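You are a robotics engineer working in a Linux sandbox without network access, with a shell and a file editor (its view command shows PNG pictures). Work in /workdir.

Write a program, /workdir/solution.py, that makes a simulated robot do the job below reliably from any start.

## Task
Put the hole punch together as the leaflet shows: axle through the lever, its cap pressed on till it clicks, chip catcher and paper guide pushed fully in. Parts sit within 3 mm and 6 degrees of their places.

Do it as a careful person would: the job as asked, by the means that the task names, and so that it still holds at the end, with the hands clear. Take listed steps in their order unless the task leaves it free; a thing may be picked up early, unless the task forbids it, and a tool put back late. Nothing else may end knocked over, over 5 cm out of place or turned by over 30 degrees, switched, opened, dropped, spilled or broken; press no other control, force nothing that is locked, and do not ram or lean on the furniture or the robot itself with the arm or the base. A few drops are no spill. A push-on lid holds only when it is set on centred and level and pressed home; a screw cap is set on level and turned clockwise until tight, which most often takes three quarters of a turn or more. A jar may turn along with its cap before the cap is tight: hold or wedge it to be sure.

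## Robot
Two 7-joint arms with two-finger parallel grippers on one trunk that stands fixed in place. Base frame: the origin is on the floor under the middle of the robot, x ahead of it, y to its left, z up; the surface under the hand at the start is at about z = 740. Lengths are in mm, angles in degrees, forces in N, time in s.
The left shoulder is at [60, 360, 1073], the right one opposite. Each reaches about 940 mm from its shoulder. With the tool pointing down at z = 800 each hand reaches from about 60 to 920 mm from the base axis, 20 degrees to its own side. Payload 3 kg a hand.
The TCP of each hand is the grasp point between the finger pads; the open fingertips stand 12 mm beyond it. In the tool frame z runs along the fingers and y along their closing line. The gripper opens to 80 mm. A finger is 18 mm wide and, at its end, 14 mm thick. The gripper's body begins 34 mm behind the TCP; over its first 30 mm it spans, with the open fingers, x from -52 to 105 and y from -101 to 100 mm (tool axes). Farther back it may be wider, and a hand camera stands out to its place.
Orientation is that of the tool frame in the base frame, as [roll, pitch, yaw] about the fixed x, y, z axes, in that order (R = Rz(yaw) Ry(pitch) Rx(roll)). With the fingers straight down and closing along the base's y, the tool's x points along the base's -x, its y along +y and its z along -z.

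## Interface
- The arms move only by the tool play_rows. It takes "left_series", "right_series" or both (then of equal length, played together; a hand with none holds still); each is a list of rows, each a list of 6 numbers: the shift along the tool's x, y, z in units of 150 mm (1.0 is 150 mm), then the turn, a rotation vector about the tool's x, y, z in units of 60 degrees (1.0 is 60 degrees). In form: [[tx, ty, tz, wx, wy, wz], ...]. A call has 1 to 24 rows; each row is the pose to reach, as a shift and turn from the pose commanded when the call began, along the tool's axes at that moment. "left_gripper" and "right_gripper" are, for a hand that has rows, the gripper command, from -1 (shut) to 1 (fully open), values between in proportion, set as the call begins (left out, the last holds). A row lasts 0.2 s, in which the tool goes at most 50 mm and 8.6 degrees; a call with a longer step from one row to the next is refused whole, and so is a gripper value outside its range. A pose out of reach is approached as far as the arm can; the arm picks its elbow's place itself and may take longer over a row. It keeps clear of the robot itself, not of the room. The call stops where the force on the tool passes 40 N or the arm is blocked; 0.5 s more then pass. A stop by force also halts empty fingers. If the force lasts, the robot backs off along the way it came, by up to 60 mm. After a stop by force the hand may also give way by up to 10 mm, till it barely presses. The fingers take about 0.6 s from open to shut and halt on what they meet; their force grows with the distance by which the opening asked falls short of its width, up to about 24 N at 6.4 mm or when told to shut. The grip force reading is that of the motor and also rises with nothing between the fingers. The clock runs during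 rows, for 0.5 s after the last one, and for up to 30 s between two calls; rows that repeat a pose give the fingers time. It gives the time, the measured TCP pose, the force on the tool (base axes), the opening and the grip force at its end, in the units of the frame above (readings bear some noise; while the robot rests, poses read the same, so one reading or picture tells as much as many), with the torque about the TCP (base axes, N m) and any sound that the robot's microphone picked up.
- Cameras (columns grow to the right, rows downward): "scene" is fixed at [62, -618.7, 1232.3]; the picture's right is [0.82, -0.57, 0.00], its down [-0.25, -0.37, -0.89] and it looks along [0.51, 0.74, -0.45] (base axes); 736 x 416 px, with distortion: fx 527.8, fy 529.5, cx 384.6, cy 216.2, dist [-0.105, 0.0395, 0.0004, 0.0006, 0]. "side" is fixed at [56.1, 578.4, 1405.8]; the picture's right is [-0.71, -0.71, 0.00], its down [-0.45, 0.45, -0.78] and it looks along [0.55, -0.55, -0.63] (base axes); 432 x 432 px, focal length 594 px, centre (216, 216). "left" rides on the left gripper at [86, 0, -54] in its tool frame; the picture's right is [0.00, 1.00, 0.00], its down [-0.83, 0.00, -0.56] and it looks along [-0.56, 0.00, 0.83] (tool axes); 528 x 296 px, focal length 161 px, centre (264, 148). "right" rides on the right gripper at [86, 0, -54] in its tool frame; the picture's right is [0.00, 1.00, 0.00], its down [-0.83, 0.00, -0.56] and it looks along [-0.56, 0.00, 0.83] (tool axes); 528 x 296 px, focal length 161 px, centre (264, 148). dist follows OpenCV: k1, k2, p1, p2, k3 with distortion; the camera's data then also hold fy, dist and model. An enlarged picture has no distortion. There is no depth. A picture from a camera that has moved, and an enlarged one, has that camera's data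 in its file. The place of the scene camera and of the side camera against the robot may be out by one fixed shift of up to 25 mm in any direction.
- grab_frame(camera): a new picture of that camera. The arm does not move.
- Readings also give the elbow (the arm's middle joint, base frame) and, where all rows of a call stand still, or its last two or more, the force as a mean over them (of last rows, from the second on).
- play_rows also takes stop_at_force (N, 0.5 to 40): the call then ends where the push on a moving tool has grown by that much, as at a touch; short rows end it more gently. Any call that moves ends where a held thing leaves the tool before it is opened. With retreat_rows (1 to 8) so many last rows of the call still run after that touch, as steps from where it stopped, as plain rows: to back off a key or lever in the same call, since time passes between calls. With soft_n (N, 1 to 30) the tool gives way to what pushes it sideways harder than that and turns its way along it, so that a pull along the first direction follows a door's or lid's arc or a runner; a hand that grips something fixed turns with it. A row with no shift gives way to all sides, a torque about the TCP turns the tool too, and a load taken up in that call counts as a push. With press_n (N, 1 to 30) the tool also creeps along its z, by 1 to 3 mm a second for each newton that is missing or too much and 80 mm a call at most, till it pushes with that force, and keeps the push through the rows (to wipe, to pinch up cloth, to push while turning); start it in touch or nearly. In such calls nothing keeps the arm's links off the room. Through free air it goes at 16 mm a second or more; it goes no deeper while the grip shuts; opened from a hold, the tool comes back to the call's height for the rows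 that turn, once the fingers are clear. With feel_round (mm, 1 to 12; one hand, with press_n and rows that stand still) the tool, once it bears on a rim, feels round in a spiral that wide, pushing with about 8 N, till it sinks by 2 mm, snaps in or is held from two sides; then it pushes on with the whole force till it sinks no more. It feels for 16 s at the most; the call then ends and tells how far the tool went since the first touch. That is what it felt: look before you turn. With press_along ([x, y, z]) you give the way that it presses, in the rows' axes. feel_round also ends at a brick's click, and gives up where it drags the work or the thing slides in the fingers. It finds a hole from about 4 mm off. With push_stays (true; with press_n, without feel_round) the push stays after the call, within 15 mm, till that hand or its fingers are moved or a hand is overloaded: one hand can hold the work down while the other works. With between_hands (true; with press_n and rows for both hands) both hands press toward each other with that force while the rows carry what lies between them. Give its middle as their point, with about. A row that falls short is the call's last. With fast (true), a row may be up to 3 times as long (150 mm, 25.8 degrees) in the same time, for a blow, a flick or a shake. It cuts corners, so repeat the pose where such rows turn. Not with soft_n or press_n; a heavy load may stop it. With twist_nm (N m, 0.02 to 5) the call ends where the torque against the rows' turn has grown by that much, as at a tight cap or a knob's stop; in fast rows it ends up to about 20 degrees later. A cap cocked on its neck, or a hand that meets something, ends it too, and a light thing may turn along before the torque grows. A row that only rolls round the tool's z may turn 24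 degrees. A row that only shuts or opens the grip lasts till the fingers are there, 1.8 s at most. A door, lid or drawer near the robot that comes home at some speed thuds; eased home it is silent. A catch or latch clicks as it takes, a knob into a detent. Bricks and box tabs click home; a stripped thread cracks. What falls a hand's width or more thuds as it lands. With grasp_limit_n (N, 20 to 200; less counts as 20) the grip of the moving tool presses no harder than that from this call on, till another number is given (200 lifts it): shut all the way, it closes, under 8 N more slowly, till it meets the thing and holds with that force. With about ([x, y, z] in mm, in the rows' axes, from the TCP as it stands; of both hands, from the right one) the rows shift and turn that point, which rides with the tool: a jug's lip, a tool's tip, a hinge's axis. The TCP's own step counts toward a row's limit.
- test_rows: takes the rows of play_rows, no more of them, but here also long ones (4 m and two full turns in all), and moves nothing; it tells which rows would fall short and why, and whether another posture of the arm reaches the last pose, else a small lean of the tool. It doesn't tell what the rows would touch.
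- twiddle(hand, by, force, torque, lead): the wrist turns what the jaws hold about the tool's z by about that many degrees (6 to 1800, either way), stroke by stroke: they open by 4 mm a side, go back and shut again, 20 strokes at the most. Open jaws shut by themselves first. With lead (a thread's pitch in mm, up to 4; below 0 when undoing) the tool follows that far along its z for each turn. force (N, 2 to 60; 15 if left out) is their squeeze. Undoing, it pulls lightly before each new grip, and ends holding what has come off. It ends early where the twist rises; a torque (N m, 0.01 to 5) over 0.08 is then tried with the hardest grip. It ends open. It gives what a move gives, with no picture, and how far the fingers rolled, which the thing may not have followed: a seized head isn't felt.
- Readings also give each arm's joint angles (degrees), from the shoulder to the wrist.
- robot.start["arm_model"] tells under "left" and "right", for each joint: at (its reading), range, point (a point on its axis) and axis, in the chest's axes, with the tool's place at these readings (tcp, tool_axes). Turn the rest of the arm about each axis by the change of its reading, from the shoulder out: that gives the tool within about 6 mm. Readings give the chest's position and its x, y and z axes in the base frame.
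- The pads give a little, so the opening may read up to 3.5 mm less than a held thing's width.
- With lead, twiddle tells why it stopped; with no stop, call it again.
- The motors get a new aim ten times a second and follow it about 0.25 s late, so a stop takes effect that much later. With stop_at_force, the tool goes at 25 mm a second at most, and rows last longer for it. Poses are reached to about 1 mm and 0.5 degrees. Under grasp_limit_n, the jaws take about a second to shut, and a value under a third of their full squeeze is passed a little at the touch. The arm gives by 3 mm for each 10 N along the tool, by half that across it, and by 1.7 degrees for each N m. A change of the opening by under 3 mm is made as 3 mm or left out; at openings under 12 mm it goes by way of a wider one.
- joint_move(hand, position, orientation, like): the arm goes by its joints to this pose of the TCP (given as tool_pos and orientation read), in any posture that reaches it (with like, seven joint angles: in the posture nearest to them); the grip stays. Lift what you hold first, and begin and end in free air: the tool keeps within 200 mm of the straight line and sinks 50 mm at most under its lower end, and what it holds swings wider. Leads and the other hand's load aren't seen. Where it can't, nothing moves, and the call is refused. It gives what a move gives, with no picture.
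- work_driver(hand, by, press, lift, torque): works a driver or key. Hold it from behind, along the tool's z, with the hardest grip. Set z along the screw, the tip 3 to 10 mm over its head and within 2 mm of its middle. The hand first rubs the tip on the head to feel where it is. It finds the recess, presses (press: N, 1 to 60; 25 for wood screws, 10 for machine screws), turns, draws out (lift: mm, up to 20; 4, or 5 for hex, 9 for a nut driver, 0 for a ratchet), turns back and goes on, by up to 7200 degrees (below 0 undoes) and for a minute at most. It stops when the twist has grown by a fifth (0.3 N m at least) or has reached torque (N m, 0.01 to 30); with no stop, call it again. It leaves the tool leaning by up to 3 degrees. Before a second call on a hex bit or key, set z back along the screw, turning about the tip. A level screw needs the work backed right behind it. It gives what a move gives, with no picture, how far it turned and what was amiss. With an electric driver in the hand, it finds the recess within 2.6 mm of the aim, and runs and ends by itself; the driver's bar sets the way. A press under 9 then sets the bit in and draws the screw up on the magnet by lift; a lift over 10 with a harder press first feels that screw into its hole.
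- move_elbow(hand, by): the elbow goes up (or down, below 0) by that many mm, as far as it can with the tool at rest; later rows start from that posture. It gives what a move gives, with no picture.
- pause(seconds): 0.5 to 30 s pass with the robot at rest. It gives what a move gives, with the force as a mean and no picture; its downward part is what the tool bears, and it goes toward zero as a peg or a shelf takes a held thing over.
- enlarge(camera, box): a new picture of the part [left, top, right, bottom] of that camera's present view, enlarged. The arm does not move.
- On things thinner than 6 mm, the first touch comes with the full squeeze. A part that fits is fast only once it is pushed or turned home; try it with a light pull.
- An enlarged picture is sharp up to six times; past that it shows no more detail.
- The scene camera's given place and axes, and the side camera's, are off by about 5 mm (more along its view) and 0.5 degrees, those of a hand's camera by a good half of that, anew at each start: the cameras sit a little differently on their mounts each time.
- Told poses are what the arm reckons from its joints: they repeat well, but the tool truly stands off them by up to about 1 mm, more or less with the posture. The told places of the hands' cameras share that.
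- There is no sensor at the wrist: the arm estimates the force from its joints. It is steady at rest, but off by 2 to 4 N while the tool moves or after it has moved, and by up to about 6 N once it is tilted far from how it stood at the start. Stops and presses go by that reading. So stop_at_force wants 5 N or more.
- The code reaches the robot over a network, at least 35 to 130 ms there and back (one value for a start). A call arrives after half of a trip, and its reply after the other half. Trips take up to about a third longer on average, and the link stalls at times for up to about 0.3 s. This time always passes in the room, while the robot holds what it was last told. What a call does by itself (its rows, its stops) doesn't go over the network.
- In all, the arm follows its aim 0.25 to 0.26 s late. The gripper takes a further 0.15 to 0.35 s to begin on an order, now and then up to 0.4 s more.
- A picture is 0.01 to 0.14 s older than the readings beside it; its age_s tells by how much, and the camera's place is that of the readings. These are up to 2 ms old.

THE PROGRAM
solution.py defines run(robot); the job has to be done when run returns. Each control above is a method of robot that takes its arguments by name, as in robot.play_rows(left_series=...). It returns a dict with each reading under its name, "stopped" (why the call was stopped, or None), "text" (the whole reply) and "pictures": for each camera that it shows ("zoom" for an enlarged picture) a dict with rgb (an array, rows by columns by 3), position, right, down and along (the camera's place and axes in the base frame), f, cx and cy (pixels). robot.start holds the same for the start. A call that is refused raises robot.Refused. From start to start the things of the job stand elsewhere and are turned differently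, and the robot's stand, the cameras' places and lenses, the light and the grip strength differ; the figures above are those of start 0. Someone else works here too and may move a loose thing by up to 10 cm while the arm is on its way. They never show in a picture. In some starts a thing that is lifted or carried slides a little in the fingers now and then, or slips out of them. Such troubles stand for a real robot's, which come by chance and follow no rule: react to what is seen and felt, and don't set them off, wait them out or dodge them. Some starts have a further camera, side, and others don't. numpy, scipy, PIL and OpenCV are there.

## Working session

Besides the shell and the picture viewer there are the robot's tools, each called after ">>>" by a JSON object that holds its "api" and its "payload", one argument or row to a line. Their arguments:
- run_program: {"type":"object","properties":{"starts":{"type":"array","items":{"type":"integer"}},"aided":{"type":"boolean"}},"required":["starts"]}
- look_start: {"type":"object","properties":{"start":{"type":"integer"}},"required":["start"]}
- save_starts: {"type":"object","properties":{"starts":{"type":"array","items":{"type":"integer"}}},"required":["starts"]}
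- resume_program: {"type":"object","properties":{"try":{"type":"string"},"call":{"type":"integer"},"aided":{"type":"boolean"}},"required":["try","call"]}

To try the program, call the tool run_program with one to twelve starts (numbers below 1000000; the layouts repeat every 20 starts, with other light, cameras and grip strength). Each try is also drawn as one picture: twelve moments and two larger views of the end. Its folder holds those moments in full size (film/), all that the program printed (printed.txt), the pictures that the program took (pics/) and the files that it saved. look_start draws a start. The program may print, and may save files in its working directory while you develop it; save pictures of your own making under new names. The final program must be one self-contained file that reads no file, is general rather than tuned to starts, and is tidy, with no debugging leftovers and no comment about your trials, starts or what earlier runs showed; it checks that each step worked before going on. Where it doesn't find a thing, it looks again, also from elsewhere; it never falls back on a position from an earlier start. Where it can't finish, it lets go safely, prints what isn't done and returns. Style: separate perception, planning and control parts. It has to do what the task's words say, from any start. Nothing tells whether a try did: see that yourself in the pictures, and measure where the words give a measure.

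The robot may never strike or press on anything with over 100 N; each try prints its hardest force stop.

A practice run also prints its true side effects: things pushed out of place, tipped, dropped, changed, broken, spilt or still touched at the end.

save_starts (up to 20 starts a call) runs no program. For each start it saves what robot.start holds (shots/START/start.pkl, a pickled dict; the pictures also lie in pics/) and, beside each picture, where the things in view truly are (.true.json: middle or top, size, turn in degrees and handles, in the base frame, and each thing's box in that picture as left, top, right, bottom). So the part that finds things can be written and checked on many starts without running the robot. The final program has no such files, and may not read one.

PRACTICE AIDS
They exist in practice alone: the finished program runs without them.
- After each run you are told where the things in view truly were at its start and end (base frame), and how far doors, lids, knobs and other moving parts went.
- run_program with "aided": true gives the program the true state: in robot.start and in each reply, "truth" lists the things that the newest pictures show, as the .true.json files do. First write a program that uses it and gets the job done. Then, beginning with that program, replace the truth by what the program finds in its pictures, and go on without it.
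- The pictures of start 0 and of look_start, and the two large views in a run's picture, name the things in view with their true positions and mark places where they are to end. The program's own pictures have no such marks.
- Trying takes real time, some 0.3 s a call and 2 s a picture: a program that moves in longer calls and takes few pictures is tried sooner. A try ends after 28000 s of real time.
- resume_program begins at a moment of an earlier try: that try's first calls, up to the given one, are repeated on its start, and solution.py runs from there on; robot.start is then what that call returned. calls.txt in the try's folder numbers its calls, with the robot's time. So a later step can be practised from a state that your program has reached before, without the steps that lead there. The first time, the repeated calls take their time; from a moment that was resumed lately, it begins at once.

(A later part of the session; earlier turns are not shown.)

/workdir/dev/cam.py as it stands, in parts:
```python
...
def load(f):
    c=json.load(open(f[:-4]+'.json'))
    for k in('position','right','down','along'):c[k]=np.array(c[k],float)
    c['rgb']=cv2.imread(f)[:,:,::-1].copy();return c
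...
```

```bash
cd /workdir/dev; cat src/20_edges.py src/21_camera.py
```

```text
# ======================================================================================================================
# Perception: pictures and the fitting of shapes to their edges
# ======================================================================================================================

CHANCE = 0.2


def sample(image, pixels):
    """The image's values at a two-dimensional array of pixels."""
    return cv2.remap(image, pixels.astype(np.float32), None, cv2.INTER_LINEAR, borderMode=cv2.BORDER_REPLICATE)


def tint(name, rgb):
    """Whether colours, balanced so that the table is grey, are of the named kind."""
    red, green, blue = np.moveaxis(rgb + 0.04, -1, 0)
    if name == "red":
        return (red > 1.7 * green) & (red > 1.7 * blue)
    if name == "gold":
        return (blue < 0.56 * green) & (green > 0.66 * red)
    if name == "blue":
        return (blue > 1.45 * red) & (blue > 1.15 * green)
    if name == "teal":
        return (green > 1.45 * red) & (blue < 1.15 * green)
    plain = np.abs(np.log(red / blue)) + np.abs(np.log(green ** 2 / red / blue)) < 0.42
    return plain & (green < 0.62) if name == "black" else plain


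def grain(rgb):
    """How the grain of a picture grows with its brightness."""
    return np.sqrt(rgb.mean(axis=-1) + 8) / 8


def edge_field(rgb):
    """Each pixel's edge as a complex number: its strength (0 to 1), and twice the angle of its normal."""
    slopes = np.gradient(rgb, axis=1) + 1j * np.gradient(rgb, axis=0)
    doubled = (slopes ** 2).sum(axis=2) / grain(rgb) ** 2
    size = np.abs(doubled).astype(np.float32)
    field = doubled / (cv2.dilate(size, np.ones((3, 3))) + max(20 * np.median(size), 6))
    return (cv2.GaussianBlur(np.dstack([field.real, field.imag]), (0, 0), 0.7) @ (1, 1j)).astype(np.complex64)


class Layer:
    """An image in which edges are sought."""

    def __init__(self, rgb):
        self.rgb, self.fields = rgb, {}
        self.smooth = cv2.GaussianBlur(rgb, (0, 0), 0.8)
        slope = np.linalg.norm(cv2.blur(self.smooth[:, 2:] - self.smooth[:, :-2], (1, 5)), axis=2) / 2
        self.noise = max(float(np.percentile(slope / grain(self.smooth[:, 1:-1]), 40)), 0.3)

    def edges(self, shrink):
        """The edge field of the picture made smaller by a whole factor."""
        if shrink not in self.fields:
            height, width = np.array(self.rgb.shape[:2]) // shrink
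            small = cv2.resize(self.rgb[:height * shrink, :width * shrink], (width, height), interpolation=cv2.INTER_AREA)
            self.fields[shrink] = edge_field(cv2.GaussianBlur(small, (0, 0), 0.8))
        return self.fields[shrink]

    def edges_near(self, pixels, normals, reach):
        """Offsets and strengths (0 to 1) of the edges that cross each normal within so many pixels."""
        steps = np.arange(-reach - 2, reach + 3)
        sideways = normals[:, ::-1] * (1, -1)
        lines = pixels[:, None] + normals[:, None] * steps[:, None]
        profile = sum(sample(self.smooth, lines + k * sideways[:, None]) for k in (-2.4, -1.2, 0, 1.2, 2.4))
        slope = np.linalg.norm(profile[:, 2:] - profile[:, :-2], axis=2) / 10
        before, here, after = slope[:, :-2], slope[:, 1:-1], slope[:, 2:]
        peak = (here >= before) & (here > after)
        offsets = steps[2:-2] + np.where(peak, 0.5 * (before - after) / np.minimum(before - 2 * here + after, -1e-6), 0)
        contrast = np.maximum(here / self.noise / grain(profile[:, 2:-2] / 5) - 1.8, 0)
        return offsets, peak * contrast / (contrast + 3)


class View(Layer):
    """A picture, its camera, and the shapes that are known to stand in its way."""

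    def __init__(self, picture, camera=None, hand=None):
        self.camera, self.hand = camera, hand
        super().__init__(np.asarray(picture["rgb"], np.float32))
        self.focal = picture["f"]
        self.centre = np.array([picture["cx"], picture["cy"]]) - 0.5
        self.size = np.array(self.rgb.shape[1::-1])
        self.blockers = []

    def matte(self):
        """The picture with most of its brightness taken out, so that gleams and shadows fade and colours stay."""
        return Layer(self.rgb * (110 / (self.rgb.mean(axis=2, keepdims=True) + 10)) ** 0.85)

    def tinted(self, name):
        if name not in self.fields:
            self.fields[name] = cv2.blur(tint(name, self.smooth / self.grey).astype(np.float32), (3, 3))
        return self.fields[name]

    def pixels(self, local):
        return self.centre + self.focal * local[..., :2] / np.maximum(local[..., 2:], 1e-3)

    def project(self, points):
        return self.pixels(apply(inverse(self.camera), points))

    def holds(self, pixels, border=3):
        return np.all((pixels >= border) & (pixels <= self.size - 1 - border), axis=-1)

    def rays(self, pixels):
        flat = (np.asarray(pixels, float) - self.centre) / self.focal
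        return unit(np.concatenate([flat, np.ones_like(flat[..., :1])], axis=-1) @ self.camera[:3, :3].T)

    def on_level(self, pixels, height):
        """Where the pixels' rays meet a horizontal plane."""
        rays, eye = self.rays(pixels), self.camera[:3, 3]
        return eye + rays * (height - eye[2]) / np.minimum(rays[..., 2:], -1e-3)

    def blocked(self, points):
        hidden = np.zeros(len(points), bool)
        for shape, place in self.blockers:
            back = inverse(place)
            hidden |= shape.hides(apply(back, points), apply(back, self.camera[:3, 3]))
        return hidden

    def grey(self):
        """The colour that the most nearly neutral part of the picture has."""
        pixels = self.smooth[::6, ::6].reshape(-1, 3) + 1
        cast = np.ptp(np.log(pixels), axis=1)
        return np.median(pixels[cast <= max(0.3, np.percentile(cast, 10))], axis=0)


class Outline:
    """The edge samples of a shape that a view shows."""

    def __init__(self, view, shape, relative):
        """`relative` is the shape's pose in the camera's frame."""
        self.view, self.layer = view, view.matte if shape.shiny else view
        self.shape, self.relative = shape, relative
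        eye = inverse(relative)[:3, 3]
        points = shape.edge_points(eye)
        local = apply(relative, points)
        pixels = view.pixels(local)
        tangents = (view.pixels(local + 0.01 * shape.tangents @ relative[:3, :3].T) - pixels) / 0.01
        length = np.linalg.norm(tangents, axis=1) * local[:, 2] / view.focal
        chosen = np.flatnonzero(view.holds(pixels) & (local[:, 2] > 20) & (length > 0.25))
        chosen = chosen[~shape.hides(points[chosen], eye)]
        self.chosen = chosen[~view.blocked(apply(view.camera, local[chosen]))]
        self.pixels = pixels[self.chosen]
        self.normals = unit(tangents[self.chosen, ::-1] * (1, -1))
        self.sharp = self.chosen < shape.sharp
        self.lengths = length[self.chosen] * shape.spacing
        self.scale = view.focal / max(apply(relative, shape.points.mean(axis=0))[2], 20)

    def slide(self, radius, colour=None):
        """Slides the outline by up to so many mm: the most evidence for it, the share of it seen there, and the shift."""
        if len(self.chosen) < 5:
            return 0.0, 0.0, np.zeros(2)
        shrink = max(1, round(self.scale / 1.8))
        steps = np.arange(-int(radius * self.scale / shrink), int(radius * self.scale / shrink) + 1)
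        shifts = np.array(list(itertools.product(steps, steps)))
        shares, length = self.edge_shares(shifts, shrink)
        if colour:
            filled, area = self.colour_shares(shifts * shrink, colour)
            shares = shares * np.minimum(1, filled / (0.45 if colour == "grey" else 0.75))
            length = length + (0 if colour == "grey" else 0.3 * area * filled)
        evidence = (shares - CHANCE) * length
        best = evidence.argmax()
        return evidence[best], shares[best], shifts[best] * shrink

    def colour_shares(self, shifts, colour):
        """For each shift, the share of the shape's area that has the colour; and that area."""
        cell = max(2.0, self.shape.extent / 15)
        local = apply(self.relative, self.shape.skin(cell))
        pixels = self.view.pixels(local)
        pixels = pixels[self.view.holds(pixels) & ~self.view.blocked(apply(self.view.camera, local))]
        pixels = pixels[np.unique(np.round(pixels / self.scale / cell) @ (1, 1j), return_index=True)[1]]
        if not len(pixels):
            return np.zeros(len(shifts)), 0.0
        pixels = pixels.mean(axis=0) + 0.92 * (pixels - pixels.mean(axis=0))
        return sample(self.view.tinted(colour), pixels + shifts[:, None]).mean(axis=1), len(pixels) * cell ** 2

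    def edge_shares(self, shifts, shrink):
        """For each shift, the share of the outline that edges bear out; and the outline's length.

        Edges along and across the outline's main direction must both be there, so that a mere line counts little.
        """
        field = self.layer.edges(shrink)
        spots = np.round((self.pixels + 0.5) / shrink - 0.5).astype(int) + shifts[:, None]
        spots = np.clip(spots, 0, np.array(field.shape[::-1]) - 1)
        apart = (self.pixels[:, None] - self.pixels) / self.scale
        twins = np.exp(-np.einsum("ijk,ik->ij", apart, self.normals) ** 2 - (apart ** 2).sum(axis=2) / 16)
        crowd = twins * (self.normals @ self.normals.T) ** 2 @ self.lengths / (4 * np.sqrt(np.pi))
        weights = self.lengths / np.maximum(crowd, 1)
        doubled = (self.normals @ (1, -1j)) ** 2
        lengthwise = (1 + np.cos(np.angle(doubled) - np.angle(weights @ doubled))) / 2
        support = (field[spots[..., 1], spots[..., 0]] * doubled).real
        shares = [np.maximum(support @ (weights * part), 0) / (weights @ part + 1) for part in (lengthwise, 1 - lengthwise)]
        length = weights @ np.where(self.sharp, 1, 0.4)
        return np.sqrt(shares[0] * shares[1]) * weights.sum() / length, length


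class Sighting(Outline):
    """An outline with each sample matched to an edge of the picture."""

    def __init__(self, view, shape, relative, reach):
        super().__init__(view, shape, relative)
        self.offsets = self.strengths = np.zeros(0)
        if len(self.chosen):
            offsets, strengths = self.layer.edges_near(self.pixels, self.normals, int(np.ceil(reach)))
            best = np.argmax(strengths * np.exp(-0.5 * (offsets / (0.6 * reach)) ** 2), axis=1)[:, None]
            self.offsets = np.take_along_axis(offsets, best, 1)[:, 0]
            self.strengths = np.take_along_axis(strengths, best, 1)[:, 0] * self.sharp

    def misses(self, shape, relative):
        """How far, in pixels, the samples are from their edges with the shape at this pose."""
        points = shape.edge_points(inverse(relative)[:3, 3], self.chosen)
        moved = self.view.pixels(apply(relative, points)) - self.pixels
        return np.sum(moved * self.normals, axis=1) - self.offsets

    def support(self, tolerance=1.2):
        return np.sum(np.minimum(self.strengths * 2.5, 1) * np.exp(-0.5 * (self.offsets / tolerance) ** 2))


def fit_edges(arrange, spreads, reaches, start=None):
    """Finds the numbers that lay shapes onto the edges of pictures.

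    `arrange(numbers)` lists (view, shape, pose in the camera's frame); `spreads` tell how far from zero each number
    is expected to be; `reaches` are the shrinking search distances in pixels. Also returns the numbers' covariance.
    """
    spreads = np.asarray(spreads, float)
    numbers = np.zeros(len(spreads)) if start is None else np.array(start, float)
    for reach in reaches:
        items = arrange(numbers)
        sightings = [Sighting(*item, reach) for item in items]
        misses = np.concatenate([-s.offsets for s in sightings])
        strengths = np.concatenate([s.strengths for s in sightings])
        columns = []
        for probe in np.eye(len(numbers)) * 0.01:
            moved = [s.misses(new[1], new[2]) if new[1] is not old[1] or np.any(new[2] != old[2]) else -s.offsets
                     for s, old, new in zip(sightings, items, arrange(numbers + probe))]
            columns.append((np.concatenate(moved) - misses) / 0.01)
        slopes = np.array(columns).T
        step = np.zeros(len(numbers))
        for scale in (0.8, 0.45, 0.3):
            weights = strengths / (1 + ((misses + slopes @ step) / (scale * reach)) ** 2) ** 2 / (0.5 + 0.25 * reach) ** 2
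            normal = slopes.T @ (slopes * weights[:, None]) + np.diag(spreads ** -2.0)
            step = -np.linalg.solve(normal, slopes.T @ (weights * misses) + numbers / spreads ** 2)
        numbers = numbers + step
    return numbers, np.linalg.inv(normal)


def agreement(views, shape, place, tolerance=1.2):
    """The share of the shape's visible edges that the pictures bear out, and how many samples are visible."""
    sightings = [Sighting(view, shape, inverse(view.camera) @ place, 3) for view in views]
    seen = sum(len(s.chosen) for s in sightings)
    return sum(s.support(tolerance) for s in sightings) / max(seen, 1), seen



# ======================================================================================================================
# Perception: the hand cameras
# ======================================================================================================================

MOUNT = pose((86, 0, -54), np.column_stack([Y, (-0.8273, 0, -0.5618), (-0.5618, 0, 0.8273)]))
WIDE_FOCAL, WIDE_SIZE = 161.0, np.array([528, 296])


def pad_outline():
    """The clean edges of the dark pad on a finger, with y counted from its gripping face."""
    shape = Shape(0.8)
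    shape.line((8.66, 2, 8.46), (8.66, 7.5, 8.46))
    shape.line((8.66, 9.3, -6.1), (8.66, 9.3, 7.5))
    shape.line((8.66, 3, -6.6), (8.66, 7.5, -6.6))
    shape.line((6.66, 8.08, -6.6), (-7.66, 8.08, -6.6))
    shape.line((-8.66, 1.5, -6.6), (-8.66, 7, -6.6))
    return shape.finish()


def fit_mount(shots):
    """The camera's true pose on the tool, from (view, opening) pairs that show the finger pads."""
    pad = pad_outline()

    def arrange(six):
        back = inverse(MOUNT @ nudge(six))
        return [(view, pad, back @ pose((0, side * opening / 2, 0), np.diag([1.0, side, 1.0])))
                for view, opening in shots for side in (1, -1)]

    sideways = np.arange(-9, 9.1, 0.5)
    shifts = np.array(list(itertools.product(sideways, sideways, np.arange(-12, 12.1, 2))))
    middle, contrast = pad.points.mean(axis=0), 0
    for view, _, relative in arrange(np.zeros(6)):
        brightness = cv2.GaussianBlur(view.smooth.mean(axis=2), (0, 0), 2)
        for scale, sign in ((1.15, 1), (0.85, -1)):
            ring = apply(relative, middle + scale * (pad.points[::2] - middle))
            contrast += sign * sample(brightness, view.pixels(ring - shifts[:, None])).mean(axis=1)
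    six, _ = fit_edges(arrange, (2.5, 2.5, 4, 0.17, 0.17, 0.17), (10, 7, 4, 3, 3), np.r_[shifts[contrast.argmax()], 0, 0, 0])
    return MOUNT @ nudge(six)


def stitch(pictures):
    """One large picture from enlargements of the same view, with their exposures matched."""
    corners = -np.array([(p["cx"], p["cy"]) for p in pictures])
    first = corners.min(axis=0)
    corners = np.round(corners - first).astype(int)
    height, width = np.shape(pictures[0]["rgb"])[:2]
    ramp = np.outer(*(np.minimum(np.minimum(np.arange(n), np.arange(n)[::-1]) + 1, 40) for n in (height, width)))
    total = np.zeros((*(corners.max(axis=0)[::-1] + (height, width)), 4), np.float32)
    for picture, (u, v) in zip(pictures, corners):
        patch, rgb = total[v:v + height, u:u + width], np.asarray(picture["rgb"], np.float32)
        shared = patch[..., 3] > 0
        if shared.any():
            rgb = rgb * np.median((patch[shared, :3] / patch[shared, 3:] + 1) / (rgb[shared] + 1), axis=0)
        patch += np.dstack([rgb, np.ones((height, width))]) * ramp[..., None]
    return dict(pictures[0], rgb=total[..., :3] / np.maximum(total[..., 3:], 1e-6), cx=-first[0], cy=-first[1])
```

```bash
cd /workdir/dev; cat src/22_scene.py src/24_search.py src/30_kinematics.py src/40_arm.py
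```

```text
# ======================================================================================================================
# Perception: what is known of the scene
# ======================================================================================================================

KIT = {"lever": 1, "catcher": 1, "guide": 1, "axle": 1, "pin": 2, "cap": 1, "spring": 2}
ROUND = ("spring", "pin", "axle", "cap")
BALANCE = {"lever": 30, "catcher": 85, "guide": 85, "axle": 93, "pin": 35, "cap": 9, "spring": 9.75}
UPRIGHT = turn(Y, -90)


class Thing:
    """A part of the kit; once it is fitted, `seat` is its pose on the frame."""

    def __init__(self, kind, place):
        self.kind, self.pose, self.shape = kind, place, SHAPES[kind]
        self.evidence = self.share = 0.0
        self.seat = None

    @property
    def middle(self):
        return apply(self.pose, self.shape.middle)

    def overlaps(self, other):
        return any(np.mean(a.shape.distance(apply(inverse(a.pose) @ b.pose, b.shape.skin())) < 2.5) > 0.3
                   for a, b in ((self, other), (other, self)))


def levelled(kind, place):
    """A round part's pose, spun about its axis so that its y is horizontal."""
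    if kind not in ROUND:
        return place
    side, top = across(place[:3, 0])
    return pose(place[:3, 3], np.column_stack([place[:3, 0], side, top]))


class Scene:
    """The board, the frame, the parts and the things that stand about them."""

    def __init__(self):
        self.board = self.frame = self.leaflet = None
        self.clutter = np.zeros((0, 3))
        self.things = []

    @property
    def table(self):
        return self.board[2, 3] - BOARD_THICKNESS

    def move_frame(self, place):
        self.frame = place
        for thing in self.things:
            if thing.seat is not None:
                thing.pose = place @ thing.seat

    def solids(self, without=()):
        """Shapes and poses of the frame and the parts."""
        return [(SHAPES["frame"], self.frame)] + [(t.shape, t.pose) for t in self.things if t not in without]

    def ground(self, points, inset=0.0):
        """The height of the table, board or frame under each point."""
        heights = [SHAPES[kind].heights(apply(inverse(place), points), inset) + place[2, 3]
                   for kind, place in (("board", self.board), ("frame", self.frame))]
        return np.maximum(np.max(heights, axis=0), self.table)

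    def lift_off(self, kind, place):
        """How far a part at this pose would hover over what is under it."""
        points = apply(place, SHAPES[kind].skin())
        return np.min(points[:, 2] - self.ground(points, 1.5))

    def settle(self, kind, place, tipping=24):
        """The pose in which a part comes to rest if it is let down from this one and may tip by so much."""
        balance = pose(BALANCE[kind] * X)
        poses = [place @ balance @ turn(Y, pitch) @ inverse(balance) for pitch in np.arange(-tipping, tipping + 1, 2.0)]
        points = np.array([apply(p, SHAPES[kind].skin(7.0)) for p in poses])
        hover = (points[..., 2] - self.ground(points.reshape(-1, 3), 1.5).reshape(len(poses), -1)).min(axis=1)
        return shifted(poses[hover.argmax()], -hover.max() * Z)


def fit_pose(views, shape, place, spreads, reaches):
    """Refines a shape's pose; the spreads are along and about the base's axes, at the shape's middle."""
    pivot = pose(apply(place, shape.middle))
    backs = [inverse(view.camera) @ pivot for view in views]
    rest = inverse(pivot) @ place
    six, _ = fit_edges(lambda six: [(view, shape, back @ nudge(six) @ rest) for view, back in zip(views, backs)],
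                       spreads, reaches)
    return pivot @ nudge(six) @ rest


# ======================================================================================================================
# Perception: finding things
# ======================================================================================================================

TINTS = {"lever": "red", "pin": "gold", "cap": "black", "spring": "grey", "axle": "grey", "catcher": "grey", "guide": "grey"}


class TopView:
    """A view laid out flat on a horizontal plane, with x along its columns and y along its rows."""

    def __init__(self, view, low, high, level, cell=1.0):
        self.view, self.level, self.cell = view, level, cell
        x, y = np.meshgrid(np.arange(low[0], high[0], cell), np.arange(low[1], high[1], cell))
        self.points = np.dstack([x, y, np.full(x.shape, level)])
        self.pixels = view.project(self.points)
        self.valid = view.holds(self.pixels, 6)
        self.wanted = np.ones(x.shape, bool)
        self.rgb = sample(view.smooth, self.pixels)

    def mask(self, name):
        return (tint(name, self.rgb / self.view.grey) & self.valid).astype(np.float32)

    def cover(self, solids, border=2):
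        """Takes the cells that these solids hide out of the search."""
        hidden = np.zeros(self.valid.shape, np.uint8)
        for shape, place in solids:
            for rings in shape.rings:
                corners, eye = apply(place, np.vstack(rings)), self.view.camera[:3, 3]
                flat = eye + (corners - eye) * (eye[2] - self.level) / np.maximum(eye[2] - corners[:, 2:], 10)
                cells = (flat - self.points[0, 0])[:, :2] / self.cell
                cv2.fillConvexPoly(hidden, cv2.convexHull(cells.astype(np.int32)), 1)
        self.valid = self.valid & ~cv2.dilate(hidden, np.ones((2 * border + 1,) * 2)).astype(bool)

    def peaks(self, scores, count, apart):
        """The cells with the highest scores, each well away from the better ones."""
        scores = np.where(self.valid & self.wanted, scores, 0).astype(np.float32)
        for _ in range(count):
            cell = np.unravel_index(scores.argmax(), scores.shape)
            if scores[cell] <= 0:
                return
            yield cell
            cv2.circle(scores, cell[::-1], apart, 0, -1)

    def match(self, shape, colour, count):
        """The places of its middle, and the headings, at which a level shape's outline and colour fit best."""
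        eye = shape.middle + 5000 * Z
        points = shape.edge_points(eye)
        seen = (np.abs(shape.tangents[:, 2]) < 0.5) & ~shape.hides(points, eye)
        spots = (points[seen] - shape.middle) @ (1, 1j, 0) / 2
        doubled = -(shape.tangents[seen, :2] @ (1, 1j)) ** 2
        field = edge_field(sample((self.view.matte if shape.shiny else self.view).smooth, self.pixels)) * self.valid * cv2.dilate(self.mask(colour), np.ones((5, 5)))
        field = cv2.GaussianBlur(np.dstack([field.real, field.imag]), (0, 0), 1.3)[::2, ::2]
        half, headings, scores = int(shape.extent / 2) + 2, np.arange(0, 360, 4), []
        for spin in np.exp(1j * np.radians(headings)):
            kernel = np.zeros((2 * half + 1,) * 2, np.complex64)
            cells = np.round(spots * spin)
            kernel[cells.imag.astype(int) + half, cells.real.astype(int) + half] = doubled * spin ** 2
            scores.append(cv2.filter2D(field[..., 0], -1, kernel.real, borderType=cv2.BORDER_CONSTANT)
                          + cv2.filter2D(field[..., 1], -1, kernel.imag, borderType=cv2.BORDER_CONSTANT))
        best = np.kron(np.max(scores, axis=0), np.ones((2, 2)))[:self.valid.shape[0], :self.valid.shape[1]]
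        return [(self.points[i, j], headings[np.argmax([s[i // 2, j // 2] for s in scores])])
                for i, j in self.peaks(best, count, 40)]

    def blobs(self, weights, size, count, least):
        """The middles of the strongest blobs."""
        density = cv2.GaussianBlur((weights * self.valid).astype(np.float32), (0, 0), size / 4)
        return [self.points[cell] for cell in self.peaks(density - least, count, int(size))]


def postures_of(kind):
    """The rotations in which a small round part may rest."""
    lying = [turn(Z, heading) for heading in range(0, 180 if kind == "spring" else 360, 10 if kind == "pin" else 15)]
    return lying + [UPRIGHT] + [inverse(UPRIGHT)] * (kind != "spring")


def guesses(kind, top):
    """Rough places of a kind of part: where its middle is seen, and the rotations worth trying there."""
    mask = top.mask(TINTS[kind])
    if kind == "pin":
        spots = top.blobs(mask, 40, 2, 0.12)
    elif kind == "cap":
        spots = top.blobs(mask - 1.5 * cv2.blur(mask, (45, 45)), 22, 2, 0.2)
    elif kind == "spring":
        shade = top.rgb.mean(axis=2) / top.view.grey.mean()
        spots = top.blobs(np.minimum(np.abs(cv2.GaussianBlur(shade, (0, 0), 2.0) - shade), 0.25) * mask, 20, 4, 0.025)
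    else:
        return [(spot, [turn(Z, heading + more) for more in (-1.5, 0, 1.5, 178.5, 180, 181.5)])
                for spot, heading in top.match(SHAPES[kind], TINTS[kind], 2)]
    return [(spot, postures_of(kind)) for spot in spots]


def rest_along(scene, kind, eye, spot, rotation, tipping):
    """The resting pose of a part whose middle lies on the ray from the eye through the spot."""
    shape, middle = SHAPES[kind], spot
    for _ in range(2):
        place = pose(middle) @ rotation @ pose(-shape.middle)
        if kind == "pin" and rotation[2, 0] > 0.9:
            place = shifted(place, (scene.board[2, 3] - place[2, 3]) * Z)
        else:
            place = scene.settle(kind, place, tipping)
        settled = apply(place, shape.middle)
        middle = eye + (spot - eye) * (settled[2] - eye[2]) / (spot[2] - eye[2])
    return shifted(place, middle - settled)


def slide_onto(view, kind, place, radius):
    """Moves a pose across the view to where the picture bears it out best; also returns the evidence."""
    outline = Outline(view, SHAPES[kind], inverse(view.camera) @ place)
    evidence, _, shift = outline.slide(radius, TINTS.get(kind))
    return shifted(place, view.camera[:3, :2] @ shift / outline.scale), evidence


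def appraise(views, kind, place):
    """A part at this pose, with the evidence for it in all views and the share of its outline in the best."""
    slides = [Outline(view, SHAPES[kind], inverse(view.camera) @ place).slide(1.0, TINTS.get(kind)) for view in views]
    thing = Thing(kind, levelled(kind, place))
    thing.evidence, thing.share = sum(slide[0] for slide in slides), max(slides, key=lambda slide: slide[0])[1]
    return thing


def reaches_for(view, spot, distances):
    """Search distances in mm, turned into pixels at a spot."""
    return np.maximum(np.array(distances) * view.focal / np.linalg.norm(spot - view.camera[:3, 3]), 2.5)


def identify(scene, kind, views, spot, rotations, radius):
    """The best fit of a resting part round a spot of the first view."""
    view, shape, eye = views[0], SHAPES[kind], views[0].camera[:3, 3]
    tries = [(*slide_onto(view, kind, rest_along(scene, kind, eye, spot, rotation, 24), radius), rotation)
             for rotation in rotations]
    found = []
    for (place, _, rotation), tipping in itertools.product(sorted(tries, key=lambda item: -item[1])[:3], (24, 0)):
        middle = apply(place, shape.middle)
        place, _ = slide_onto(view, kind, rest_along(scene, kind, eye, middle, rotation, tipping), 4)
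        place = fit_pose(views, shape, place, (3, 3, 0.7, 2, 2, 6), reaches_for(view, middle, (3, 2, 1.5, 1, 0.7)))
        found.append(appraise(views, kind, place))
    return max(found, key=lambda thing: thing.evidence)


def ring_contrast(view, inner, outer, places):
    """For each pose, how much brighter the picture is at the inner points than at the outer ones."""
    brightness, total = cv2.GaussianBlur(np.log(view.smooth.mean(axis=2) + 10), (0, 0), 0.8), 0
    pixels = [view.project(np.einsum("nij,mj->nmi", places[:, :3, :3], ring) + places[:, None, :3, 3]) for ring in (inner, outer)]
    step = sample(brightness, pixels[0]) - sample(brightness, pixels[1])
    return (np.clip(step, -0.3, 0.3) * view.holds(pixels[0]) * view.holds(pixels[1])).sum(axis=1)


def find_leaflet(scene, views):
    """The pose of the bright card behind the board, if there is one."""
    shape = SHAPES["leaflet"]
    inward = np.cross(shape.tangents, shape.planes[0, 4, :3])
    inward *= np.sign(np.sum(inward * (shape.points.mean(axis=0) - shape.points), axis=1))[:, None]
    place = scene.board @ pose((220, 0, -BOARD_THICKNESS))
    for width, steps in ((10, (8, 12, 3)), (3, (1.5, 2, 0.5))):
        grid = itertools.product(np.arange(-11, 12) * steps[0], np.arange(-12, 13) * steps[1], np.arange(-5, 6) * steps[2])
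        places = np.array([place @ pose((x, y, 0)) @ turn(Z, yaw) for x, y, yaw in grid])
        contrast = sum(ring_contrast(view, shape.points + width * inward, shape.points - width * inward, places) for view in views)
        place = places[contrast.argmax()]
    return place if contrast.max() > 5 else None


def find_clutter(scene, views):
    """Points on the heap of cloth beside the board, taken to rise steeply from its rim."""
    points = [np.zeros((0, 3))]
    for view in views:
        eye = view.camera[:3, 3]
        top = TopView(view, eye[:2] - (350, 500), eye[:2] + 500, scene.table, 5.0)
        heap = cv2.morphologyEx(top.mask("teal").astype(np.uint8), cv2.MORPH_CLOSE, np.ones((3, 3)))
        inside = cv2.distanceTransform(cv2.morphologyEx(heap, cv2.MORPH_OPEN, np.ones((5, 5))), cv2.DIST_L2, 3) * top.cell
        chosen = (inside > 0) & (np.sign(top.points[..., 1] - scene.board[1, 3]) == np.sign(eye[1] - scene.board[1, 3]))
        points.append(top.points[chosen] + np.outer(np.minimum(1.5 * inside[chosen], 150), Z))
    return np.vstack(points)

# ======================================================================================================================
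# Planning: kinematics
# ======================================================================================================================

class Kinematics:
    """One arm's joints, worked for many postures at once."""

    EASY = np.array([0, 10, 0, 110, 0, 60, -45.0])
    PULL = np.array([0.4, 0, 1, 0, 0.6, 0.1, 0.05])

    def __init__(self, start, hand):
        model = start["arm_model"][hand]
        chest = pose(start["chest position"], np.array(start["chest axes"], float).T)
        self.zero = np.array(model["at"], float)
        self.low, self.high = np.array(model["range"], float).T
        self.anchors = apply(chest, model["point"])
        self.axes = unit(np.array(model["axis"], float) @ chest[:3, :3].T)
        self.tool = chest @ pose(model["tcp"], Rotation.from_matrix(np.array(model["tool_axes"], float).T).as_matrix())

    def forward(self, angles):
        """Tool poses, and the joints' anchor points and axes."""
        turns = np.radians(angles - self.zero)
        rotation, shift = np.tile(np.eye(3), (len(angles), 1, 1)), np.zeros((len(angles), 3))
        anchors, axes = [], []
        for anchor, axis, angle in zip(self.anchors, self.axes, turns.T):
            anchors.append(rotation @ anchor + shift)
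            axes.append(rotation @ axis)
            cross = np.cross(np.eye(3), axis)
            rotation = rotation @ (np.eye(3) + np.sin(angle)[:, None, None] * cross
                                   + (1 - np.cos(angle))[:, None, None] * (cross @ cross))
            shift = anchors[-1] - rotation @ anchor
        tools = np.tile(np.eye(4), (len(angles), 1, 1))
        tools[:, :3, :3], tools[:, :3, 3] = rotation, shift
        return tools @ self.tool, np.stack(anchors, axis=1), np.stack(axes, axis=1)

    def solve(self, targets, angles, rounds=40):
        """Postures for the target poses, found from the given ones, and whether each reaches its target."""
        angles = np.array(np.broadcast_to(angles, (len(targets), 7)), float)
        low, high = self.low + 4, self.high - 4
        for step in range(rounds + 1):
            tools, anchors, axes = self.forward(angles)
            twist = Rotation.from_matrix(targets[:, :3, :3] @ tools[:, :3, :3].transpose(0, 2, 1)).as_rotvec()
            error = np.hstack([(targets[:, :3, 3] - tools[:, :3, 3]) / 300, twist])
            if step == rounds:
                return angles, np.linalg.norm(error, axis=1) < 0.004
            jacobian = np.concatenate([np.cross(axes, tools[:, None, :3, 3] - anchors) / 300, axes], axis=2)
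            crowding = np.maximum(low + 25 - angles, 0) - np.maximum(angles - high + 25, 0)
            wish = np.radians(0.12 * self.PULL * (self.EASY - angles) + 0.3 * crowding) * (step < rounds - 4)
            freedom = np.clip(np.minimum(angles - low, high - angles) / 8, 0.05, 1)[..., None]
            left = error - np.einsum("nj,njk->nk", wish, jacobian)
            gram = jacobian.transpose(0, 2, 1) @ (jacobian * freedom) + 1e-3 * np.eye(6)
            change = wish + ((jacobian * freedom) @ np.linalg.solve(gram, left[..., None]))[..., 0]
            change *= np.minimum(1, 0.4 / np.maximum(np.abs(change).max(axis=1, keepdims=True), 1e-9))
            angles = np.clip(angles + np.degrees(change), low, high)

    def strain(self, angles):
        """How awkward postures are: near joint limits, stretched out, or with the elbow swung aside."""
        room = np.minimum(angles - self.low, self.high - angles)
        return (np.sum(np.maximum(1 - room / 25, 0) ** 2, axis=1) * 2 + np.maximum(1 - (angles[:, 3] - 27) / 25, 0) ** 2
                + (angles[:, 2] / 70) ** 2 + (angles[:, 4] / 130) ** 2)

    def postures(self, targets):
        """The easiest posture for each target, and its strain (infinite where it is out of reach)."""
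        seeds = [self.EASY + (0, 0, 0, 0, bend, 0, roll) for bend, roll in ((0, 0), (0, -120), (0, 120), (90, -80), (-90, 80))]
        angles, reached = self.solve(np.tile(targets, (len(seeds), 1, 1)), np.repeat(seeds, len(targets), axis=0))
        strain = np.where(reached, self.strain(angles), np.inf).reshape(len(seeds), -1)
        best = strain.argmin(axis=0), np.arange(len(targets))
        return angles.reshape(len(seeds), -1, 7)[best], strain[best]



# ======================================================================================================================
# Control: one arm
# ======================================================================================================================

class Arm:
    """An arm with its gripper and camera."""

    def __init__(self, robot, hand):
        self.robot, self.hand = robot, hand
        self.side = 1 if hand == "left" else -1
        self.kinematics = Kinematics(robot.start, hand)
        self.mount = MOUNT
        self.read(robot.start)

    def read(self, reply):
        self.reply = reply
        rotation = Rotation.from_euler("xyz", reply[self.hand + "_orientation"], degrees=True).as_matrix()
        self.tool = pose(reply[self.hand + "_tool_pos"], rotation)
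        self.angles = np.array(reply[self.hand + "_joint angles"], float)
        self.opening = reply[self.hand + "_gripper_width"]
        self.force = np.array(reply[self.hand + "_force"], float)
        return reply

    def rows(self, poses):
        back = inverse(self.tool)
        return [(as_six(back @ p) / np.repeat([150, 60], 3)).tolist() for p in poses]

    def play(self, poses, opening=None, **options):
        if opening is not None:
            options[self.hand + "_gripper"] = float(np.clip(opening / 40 - 1, -1, 1))
        return self.read(self.robot.play_rows(**{self.hand + "_series": self.rows(poses)}, **options))

    def line(self, target, step=40.0, rest=1, **options):
        """Moves straight to a pose; returns why it was stopped, if it was."""
        poses = between(self.tool, target, step)
        poses += [target] * rest
        while poses:
            stopped = self.play(poses[:24], **options)["stopped"]
            if stopped:
                return stopped
            poses = poses[24:]
        return None

    def enlargement(self, centre, zoom):
        half = np.round(WIDE_SIZE / zoom / 2)
        centre = np.round(np.clip(centre, half, WIDE_SIZE - half))
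        box = [int(v) for v in np.r_[centre - half, centre + half]]
        return self.robot.enlarge(camera=self.hand, box=box)["pictures"]["zoom"]

    def picture(self, centre, zoom):
        """An enlarged picture round a pixel of the wide view."""
        return View(self.enlargement(centre, zoom), self.tool @ self.mount, self.hand)

    def calibrate(self):
        """Finds the camera's true pose on the tool from pictures of the fingers."""
        shots = []
        for opening, zoom in ((14, 4.0), (80, 2.3)):
            self.play([self.tool] * 6, opening)
            shots.append((self.picture((264, 218), zoom), self.opening))
        self.mount = fit_mount(shots)
```

```bash
cd /workdir/dev; cat lib.py build.py ed.py t8.py p2.py
```

```text
import build,json,glob,pickle
open('/tmp/_sol.py','w').write(build.text())
exec(compile(build.text(),'/tmp/_sol.py','exec'))
from mont import mont
np.set_printoptions(precision=2,suppress=True,linewidth=170)
def loadview(f,hand=None):
    c=json.load(open(f[:-4]+'.json'));c['rgb']=cv2.imread(f)[:,:,::-1].copy()
    return View(c,pose(c['position'],Rotation.from_matrix(np.column_stack([c['right'],c['down'],c['along']])).as_matrix()),hand)
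def draw(items,scale=2,gain=1.0,reach=3):
    out={}
    for v,sh,rel in items:
        if id(v) not in out: out[id(v)]=cv2.resize(np.clip(v.rgb[:,:,::-1]*gain,0,255).astype(np.uint8),None,fx=scale,fy=scale,interpolation=cv2.INTER_CUBIC)
        s=Sighting(v,sh,rel,reach)
        for p,o,w in zip(s.pixels,s.offsets,s.strengths):
            q=(p+.5)*scale-.5
            cv2.circle(out[id(v)],(int(q[0]*8),int(q[1]*8)),8,(0,255,0) if abs(o)<1.2 and w>0.1 else (255,0,255),-1,cv2.LINE_AA,3)
    return list(out.values())
import sys,glob,os
D=os.path.dirname(os.path.abspath(__file__))
def text(extra=(),skip=()):
    t=''.join(open(f).read() for f in sorted(glob.glob(D+'/src/*.py')) if not any(k in f for k in skip))
    return t+''.join('\n'+open(f).read() for f in extra)
if __name__=='__main__':
    open(D+'/../solution.py','w').write(text(sys.argv[1:]))
def sub(f,*pairs):
    f='/workdir/dev/src/'+f if '/' not in f and f[0].isdigit() else f
    s=open(f).read()
    for a,b in zip(pairs[::2],pairs[1::2]):
        assert a in s,(f,a)
        s=s.replace(a,b)
    open(f,'w').write(s)
from lib import *
import time,sys,os
S=pickle.load(open('survey.pkl','rb'))
NM={'return spring':'spring','punch pin':'pin','punch lever':'lever','lever axle':'axle','axle cap':'cap','chip catcher':'catcher','paper guide':'guide'}
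ims=[]
for s in map(int,sys.argv[1:]):
    d=S[s];sc=Scene();sc.frame=pose(d['F']);sc.board=pose(d['F']-(30,0,0));F=d['F']
    tops=[];t0=time.time();W=[View(d[h][2],d[h][1],h) for h in('left','right')]
    sc.leaflet=find_leaflet(sc,W);sc.clutter=find_clutter(sc,W)
    print(s,'leaf',as_six(sc.leaflet@pose((96,0,0))),[(t['centre'],t['yaw']+90) for t in d['truth'] if 'leaf' in t['name']],len(sc.clutter),sc.clutter.min(0)-F,'%.1fs'%(time.time()-t0))
    for h in('left','right'):
        v=View(d[h][0],d[h][1],h);v.blockers=sc.solids()
        c=v.camera[:3,3];t=TopView(v,(F[0]-420,max(c[1]-380,F[1]-470)),(F[0]+150,min(c[1]+380,F[1]+470)),F[2]+6);t.cover(sc.solids()+[(SHAPES['leaflet'],sc.leaflet)],2);tops.append(t);t.wanted=(t.points[...,1]-F[1])*np.sign(c[1]-F[1])>-25
    for kind in KIT:
        t0=time.time();c=[]
        for t in tops:
            for spot,rots in guesses(kind,t): c.append(identify(sc,kind,[t.view],spot,rots,{'spring':6,'cap':5,'pin':14}.get(kind,18)));c[-1].v=t.view
        c.sort(key=lambda t:-t.evidence);tr=[np.array(t['centre']) for t in d['truth'] if NM.get(t['name'])==kind]
        acc=[]
        for t in c:
            if len(acc)<KIT[kind] and not any(t.overlaps(o) for o in acc): acc.append(t)
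        print(s,kind,'%.1fs'%(time.time()-t0),' | '.join('%s%.0f %.2f e%.0f'%('*'*(t in acc),t.evidence,t.share,min([np.linalg.norm(t.middle-q) for q in tr]+[999])) for t in c[:6]))
        sc.things+=acc
        for t in tops: t.cover([(a.shape,a.pose) for a in acc],2)
    for t in tops: t.view.blockers=[]
    for a in sc.things:
        if a.kind in os.environ.get('K','pin spring axle lever'):
            v=a.v;k=min(5,160/a.shape.extent/1.6);im=draw([(v,a.shape,inverse(v.camera)@a.pose)],k,1.3)[0];u,w=(v.project(a.middle)*k).astype(int)
            ims.append(np.pad(im,((160,160),(160,160),(0,0)))[w:w+320,u:u+320])
mont(ims[:30],'/tmp/m.png',6,1)
import pickle
def run(robot):
    A={h:Arm(robot,h) for h in('left','right')}
    tr={t['name']:t for t in robot.start['truth']}
    F=np.array(tr['punch frame']['centre'])-(0,0,47)
    log={'F':F,'truth':robot.start['truth'],'shots':[]}
    for h,a in A.items():
        a.line(hand_pose((F[0]-45,F[1]+a.side*250,1130),0,-21),rest=2);a.calibrate()
    def shot(name,h,P,dist,az,el,zoom):
        a=A[h];T=hand_pose((0,0,0),az,55.8-el);c=T@MOUNT
        T=shifted(T,F+P-c[:3,2]*dist-c[:3,3])
        up=T.copy();up[2,3]=max(T[2,3],a.tool[2,3],930)
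        me=a.tool.copy();me[2,3]=up[2,3]
        if a.line(me,rest=0) or a.line(up,rest=0) or a.line(T,rest=2): print('stop',name)
        log['shots'].append((name,a.enlargement((264,148),zoom),a.tool@a.mount))
    for az,el in((0,90),(0,45),(80,40),(-80,40)): shot('caprest','right',(-51,-254,8),180,az,el,6)
    for az,el in((0,80),(0,42),(70,42)): shot('axle','right',(74,-176,10),230,az,el,4)
    for az,el in((0,80),(0,45),(80,45)): shot('bush','right',(-130,0,8),220,az,el,3.5)
    shot('leaf','right',(200,-150,120),380,10,30,1.3)
    shot('leaf','right',(220,-150,120),380,60,40,1.3)
    A['right'].line(hand_pose((F[0]-45,F[1]-300,1130),0,-21))
    for az,el in((0,85),(0,50),(-70,50)): shot('stand','left',(50,175,5),230,az,el,5)
    shot('leaf','left',(200,150,120),380,-10,30,1.3)
    pickle.dump(log,open('log.pkl','wb'))
```

View /workdir/start0/pics/000_scene.png

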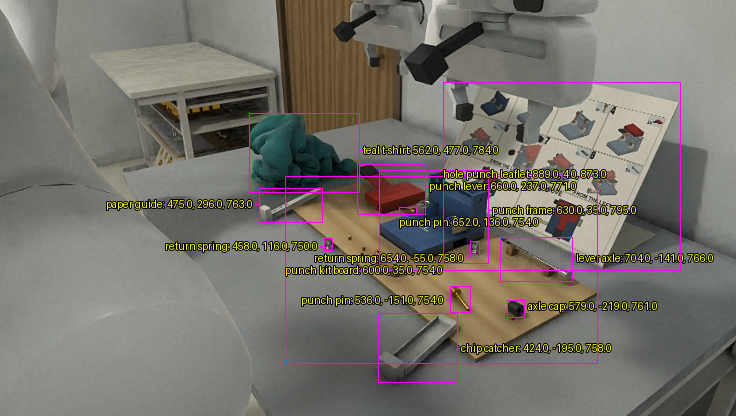

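```bash
cd /workdir; cat dump.py; ls; ls runs shots | head -60; python3 - <<'E'
import json,glob
NM={'return spring':'spr','punch pin':'pin','punch lever':'lev','chip catcher':'cat','paper guide':'gui'}
for s in range(20):
    T={}
    for f in sorted(glob.glob(f'shots/{s}/pics/*.true.json')):
        d=json.load(open(f))
        d=d if isinstance(d,list) else d.get('things',d)
        for t in d: T[(t['name'],tuple(t['centre']))]=t
    F=[t['centre'] for t in T.values() if t['name']=='punch frame'][0]
    print(s,F[:2],' '.join('%s(%d,%d,%d y%d t%d)'%(NM[t['name']],t['centre'][0]-F[0],t['centre'][1]-F[1],t['centre'][2]-748,t.get('yaw',0),t.get('tilt',0)) for t in sorted(T.values(),key=lambda t:t['name']) if t['name'] in NM))
E
```

```text
import json,glob,pickle,numpy as np
for s in range(20):
    d=pickle.load(open(f'shots/{s}/start.pkl','rb'))
    print('==',s,{c:(np.round(p['position']).astype(int).tolist(),p['f']) for c,p in d['pictures'].items() if c in('scene','side')}, d['chest position'])
    seen={}
    for f in glob.glob(f'shots/{s}/pics/*.true.json'):
        j=json.load(open(f))
        for t in j['things']:
            seen[(t['name'],tuple(t.get('centre',t.get('top',()))))]=t
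    o=[]
    for k in sorted(seen):
        t=seen[k]
        if 'size' not in t: o.append(str({a:b for a,b in t.items() if a!='box'})); continue
        o.append(f"{t['name'].split()[-1]} {[int(x) for x in t['centre']]} {int(t['yaw'])}/{t['tilt']}".replace(', ',','))
    print('; '.join(o))
dev
dump.py
pics
runs
shots
solution.py
start0
runs:
002_start1
003_start0
004_start0
005_start0
006_start0
007_start0
008_start0
009_start22
009_start23
009_start25
009_start26
009_start32
009_start34
009_start35
009_start36
009_start37
009_start38
010_start5

shots:
0
1
10
11
12
13
14
15
16
17
18
19
2
3
4
5
6
7
8
9
0 [630.0, 35.0] cat(-206,-230,10 y-166 t4) gui(-155,261,15 y10 t7) lev(30,202,23 y-180 t0) pin(22,101,6 y15 t82) pin(-94,-186,6 y166 t82) spr(-172,81,2 y160 t0) spr(24,-90,10 y86 t0)
1 [680.0, 35.0] cat(-68,-198,13 y-7 t0) gui(-140,292,14 y-152 t11) lev(30,202,23 y-180 t0) pin(57,102,6 y-91 t82) pin(21,-217,6 y180 t82) spr(-97,51,10 y28 t0) spr(-141,38,10 y50 t0)
2 [630.0, 35.0] cat(-166,-175,12 y-100 t16) gui(-126,271,14 y-28 t0) lev(30,201,23 y-180 t0) pin(-167,-2,2 y-117 t96) pin(-195,-58,-2 y-50 t82) spr(40,95,10 y-89 t0) spr(-40,98,10 y90 t0)
3 [730.0, -15.0] cat(-11,-361,5 y-25 t0) gui(-177,267,6 y-112 t0) lev(3,210,12 y-38 t11) pin(-169,167,2 y-80 t95) pin(-192,-236,-2 y46 t82) spr(-174,29,-1 y-90 t90) spr(-136,89,10 y41 t0)
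4 [680.0, -15.0] cat(-177,-250,9 y87 t18) gui(-176,202,13 y-4 t5) lev(30,202,23 y-180 t0) pin(33,-83,6 y-105 t82) pin(-57,-300,2 y3 t95) spr(-151,-15,10 y-38 t0) spr(10,102,10 y-172 t0)
5 [630.0, 35.0] cat(-34,-363,5 y52 t0) gui(-103,195,14 y-105 t0) lev(30,227,12 y-54 t12) pin(33,-173,6 y-107 t82) pin(-50,-126,6 y-70 t82) spr(111,85,2 y125 t0) spr(23,-245,10 y-22 t0)
6 [680.0, 135.0] cat(-215,-43,5 y-86 t0) gui(-158,253,14 y-151 t0) lev(30,202,23 y-180 t0) pin(-165,83,3 y161 t69) pin(-135,-289,4 y129 t74) spr(117,-7,-1 y92 t90) spr(-171,18,2 y-175 t0)
7 [680.0, 35.0] cat(-236,-53,5 y-34 t0) gui(-120,197,14 y-90 t0) lev(11,217,23 y-51 t0) pin(-129,41,6 y73 t82) pin(-68,-184,6 y34 t82) spr(-177,59,-1 y92 t90) spr(-175,133,-1 y-90 t90)
8 [630.0, 85.0] cat(-256,-106,5 y-156 t0) gui(-110,313,6 y173 t0) lev(30,202,23 y-180 t0) pin(-162,85,3 y75 t70) pin(-181,-184,-2 y-54 t82) spr(30,102,10 y-174 t0) spr(-179,149,-1 y92 t90)
9 [630.0, 35.0] cat(-278,-70,5 y113 t0) gui(-167,247,14 y165 t0) lev(17,218,12 y-41 t11) pin(23,-141,6 y30 t82) pin(-24,-140,6 y73 t82) spr(15,99,10 y3 t0) spr(-172,77,2 y8 t0)
10 [730.0, -15.0] cat(-283,-28,5 y-89 t0) gui(-123,243,14 y144 t0) lev(30,201,23 y-180 t0) pin(41,-282,6 y-100 t82) pin(-46,-129,6 y57 t82) spr(-9,86,10 y11 t0) spr(-84,157,10 y-81 t0)
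11 [630.0, -15.0] cat(9,-242,13 y84 t0) gui(-119,197,14 y-169 t0) lev(50,203,12 y-9 t11) pin(-172,135,-2 y-5 t82) pin(-59,-100,6 y78 t82) spr(-130,39,10 y141 t0) spr(-120,-8,10 y44 t0)
12 [630.0, -65.0] cat(-250,-131,5 y-89 t0) gui(-184,189,11 y-58 t4) lev(2,169,23 y68 t0) pin(-176,-36,3 y88 t69) pin(-170,-294,-2 y24 t82) spr(-176,4,-1 y86 t90) spr(-158,52,10 y89 t0)
13 [730.0, 35.0] cat(-194,-241,10 y-161 t5) gui(-170,220,12 y-108 t13) lev(44,191,13 y-28 t10) pin(-161,74,3 y-93 t97) pin(-86,-184,6 y-57 t82) spr(-179,21,-1 y-92 t90) spr(-130,59,10 y-118 t0)
14 [630.0, 135.0] cat(-66,-360,5 y81 t0) gui(-144,278,14 y-172 t0) lev(30,202,23 y-180 t0) pin(-130,-20,24 y-90 t0) pin(-45,-222,6 y-80 t82) spr(-83,150,10 y-74 t0) spr(-115,71,10 y39 t0)
15 [630.0, 135.0] cat(-200,-132,10 y-31 t5) gui(-177,202,12 y58 t6) lev(13,245,12 y92 t12) pin(18,84,8 y-158 t88) pin(-13,-344,-2 y175 t82) spr(-22,137,10 y-78 t0) spr(-89,110,10 y83 t0)
16 [680.0, 35.0] cat(-147,-312,10 y146 t21) gui(-147,264,14 y103 t0) lev(38,183,23 y-21 t0) pin(-113,124,6 y93 t82) pin(-19,-184,6 y128 t82) spr(-103,84,10 y161 t0) spr(-65,130,10 y-81 t0)
17 [630.0, 35.0] cat(-90,-123,13 y-165 t0) gui(-160,200,14 y-43 t8) lev(35,173,23 y29 t0) pin(-150,69,6 y40 t81) pin(-115,-242,6 y53 t82) spr(-103,58,10 y101 t0) spr(-130,28,10 y-90 t0)
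18 [680.0, -15.0] cat(-261,-53,5 y-71 t0) gui(-176,286,14 y-171 t0) lev(5,250,12 y-93 t12) pin(14,91,6 y171 t82) pin(-184,-170,-2 y-61 t82) spr(-79,130,10 y-173 t0) spr(96,12,10 y75 t0)
19 [730.0, 35.0] cat(-194,-307,5 y148 t0) gui(-138,216,14 y162 t0) lev(30,202,23 y-180 t0) pin(29,-258,6 y20 t82) pin(-12,-149,6 y111 t82) spr(-62,148,10 y9 t0) spr(-171,37,2 y170 t0)
```

```bash
cd /workdir; ls runs/010_start5 runs/010_start5/pics runs/008_start0 runs/007_start0 runs/006_start0 runs/005_start0 runs/004_start0 runs/003_start0| head -120; cat runs/010_start5/calls.txt | head -20; python3 - <<'E'
import pickle
d=pickle.load(open('shots/0/start.pkl','rb'))
print(d.keys()); print(d['arm_model']['left'])
E
```

```text
runs/003_start0:
calls.txt
film
film.png
pics
printed.txt
solution.py

runs/004_start0:
calls.txt
film
film.png
pics
printed.txt
solution.py

runs/005_start0:
calls.txt
film
film.png
pics
printed.txt
solution.py

runs/006_start0:
calls.txt
film
film.png
pics
printed.txt
solution.py

runs/007_start0:
calls.txt
film
film.png
pics
printed.txt
solution.py

runs/008_start0:
calls.txt
film
film.png
log.pkl
pics
printed.txt
solution.py

runs/010_start5:
calls.txt
film
film.png
log.pkl
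pics
printed.txt
solution.py

runs/010_start5/pics:
000_left.json
000_left.png
000_right.json
000_right.png
000_scene.json
000_scene.png
000_side.json
000_side.png
003_zoom.json
003_zoom.png
006_zoom.json
006_zoom.png
009_zoom.json
009_zoom.png
012_zoom.json
012_zoom.png
016_zoom.json
016_zoom.png
021_zoom.json
021_zoom.png
026_zoom.json
026_zoom.png
032_zoom.json
032_zoom.png
037_zoom.json
037_zoom.png
042_zoom.json
042_zoom.png
047_zoom.json
047_zoom.png
052_zoom.json
052_zoom.png
056_zoom.json
056_zoom.png
061_zoom.json
061_zoom.png
066_zoom.json
066_zoom.png
071_zoom.json
071_zoom.png
077_zoom.json
077_zoom.png
082_zoom.json
082_zoom.png
087_zoom.json
087_zoom.png
092_zoom.json
092_zoom.png
1 2.0 s play_rows
2 4.4 s play_rows
3 4.6 s enlarge
4 7.2 s play_rows
5 7.3 s enlarge
6 9.4 s play_rows
7 12.0 s play_rows
8 12.2 s enlarge
9 14.8 s play_rows
10 14.9 s enlarge
11 16.0 s play_rows
12 17.1 s play_rows
13 19.8 s play_rows
14 19.9 s enlarge
15 21.2 s play_rows
16 23.0 s play_rows
17 24.6 s play_rows
18 24.8 s enlarge
19 26.0 s play_rows
20 28.9 s play_rows
dict_keys(['stopped', 'text', 't', 'left_tool_pos', 'left_orientation', 'left_force', 'left_ft_torque', 'left_gripper_width', 'left_finger_force', 'left_joint angles', 'left_elbow', 'right_tool_pos', 'right_orientation', 'right_force', 'right_ft_torque', 'right_gripper_width', 'right_finger_force', 'right_joint angles', 'right_elbow', 'chest position', 'chest axes', 'pictures', 'arm_model'])
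{'at': [9.71, 12.92, 5.17, 107.69, -1.35, 59.45, 15.42], 'range': [[-164.0, 164.0], [-99.0, 99.0], [-164.0, 164.0], [6.0, 174.0], [-164.0, 164.0], [-33.0, 179.0], [-209.0, 119.0]], 'point': [[60.0, 360.0, 0.0], [60.0, 360.0, 0.0], [129.7, 348.1, 308.0], [207.3, 327.2, 289.6], [567.0, 229.9, 165.5], [567.0, 229.9, 165.5], [651.9, 206.5, 58.5]], 'axis': [[0.0, 0.0, -1.0], [0.1686, 0.9857, 0.0], [-0.2204, 0.0377, -0.9747], [0.2546, 0.9668, -0.0202], [-0.8301, 0.2292, 0.5083], [0.2662, 0.9639, 0.0001], [-0.0001, -0.0001, 1.0]], 'slides': [False, False, False, False, False, False, False], 'tcp': [651.9, 206.5, -41.5], 'tool_axes': [[-1.0, 0.0003, -0.0001], [0.0003, 1.0, 0.0001], [0.0001, 0.0001, -1.0]]}
```

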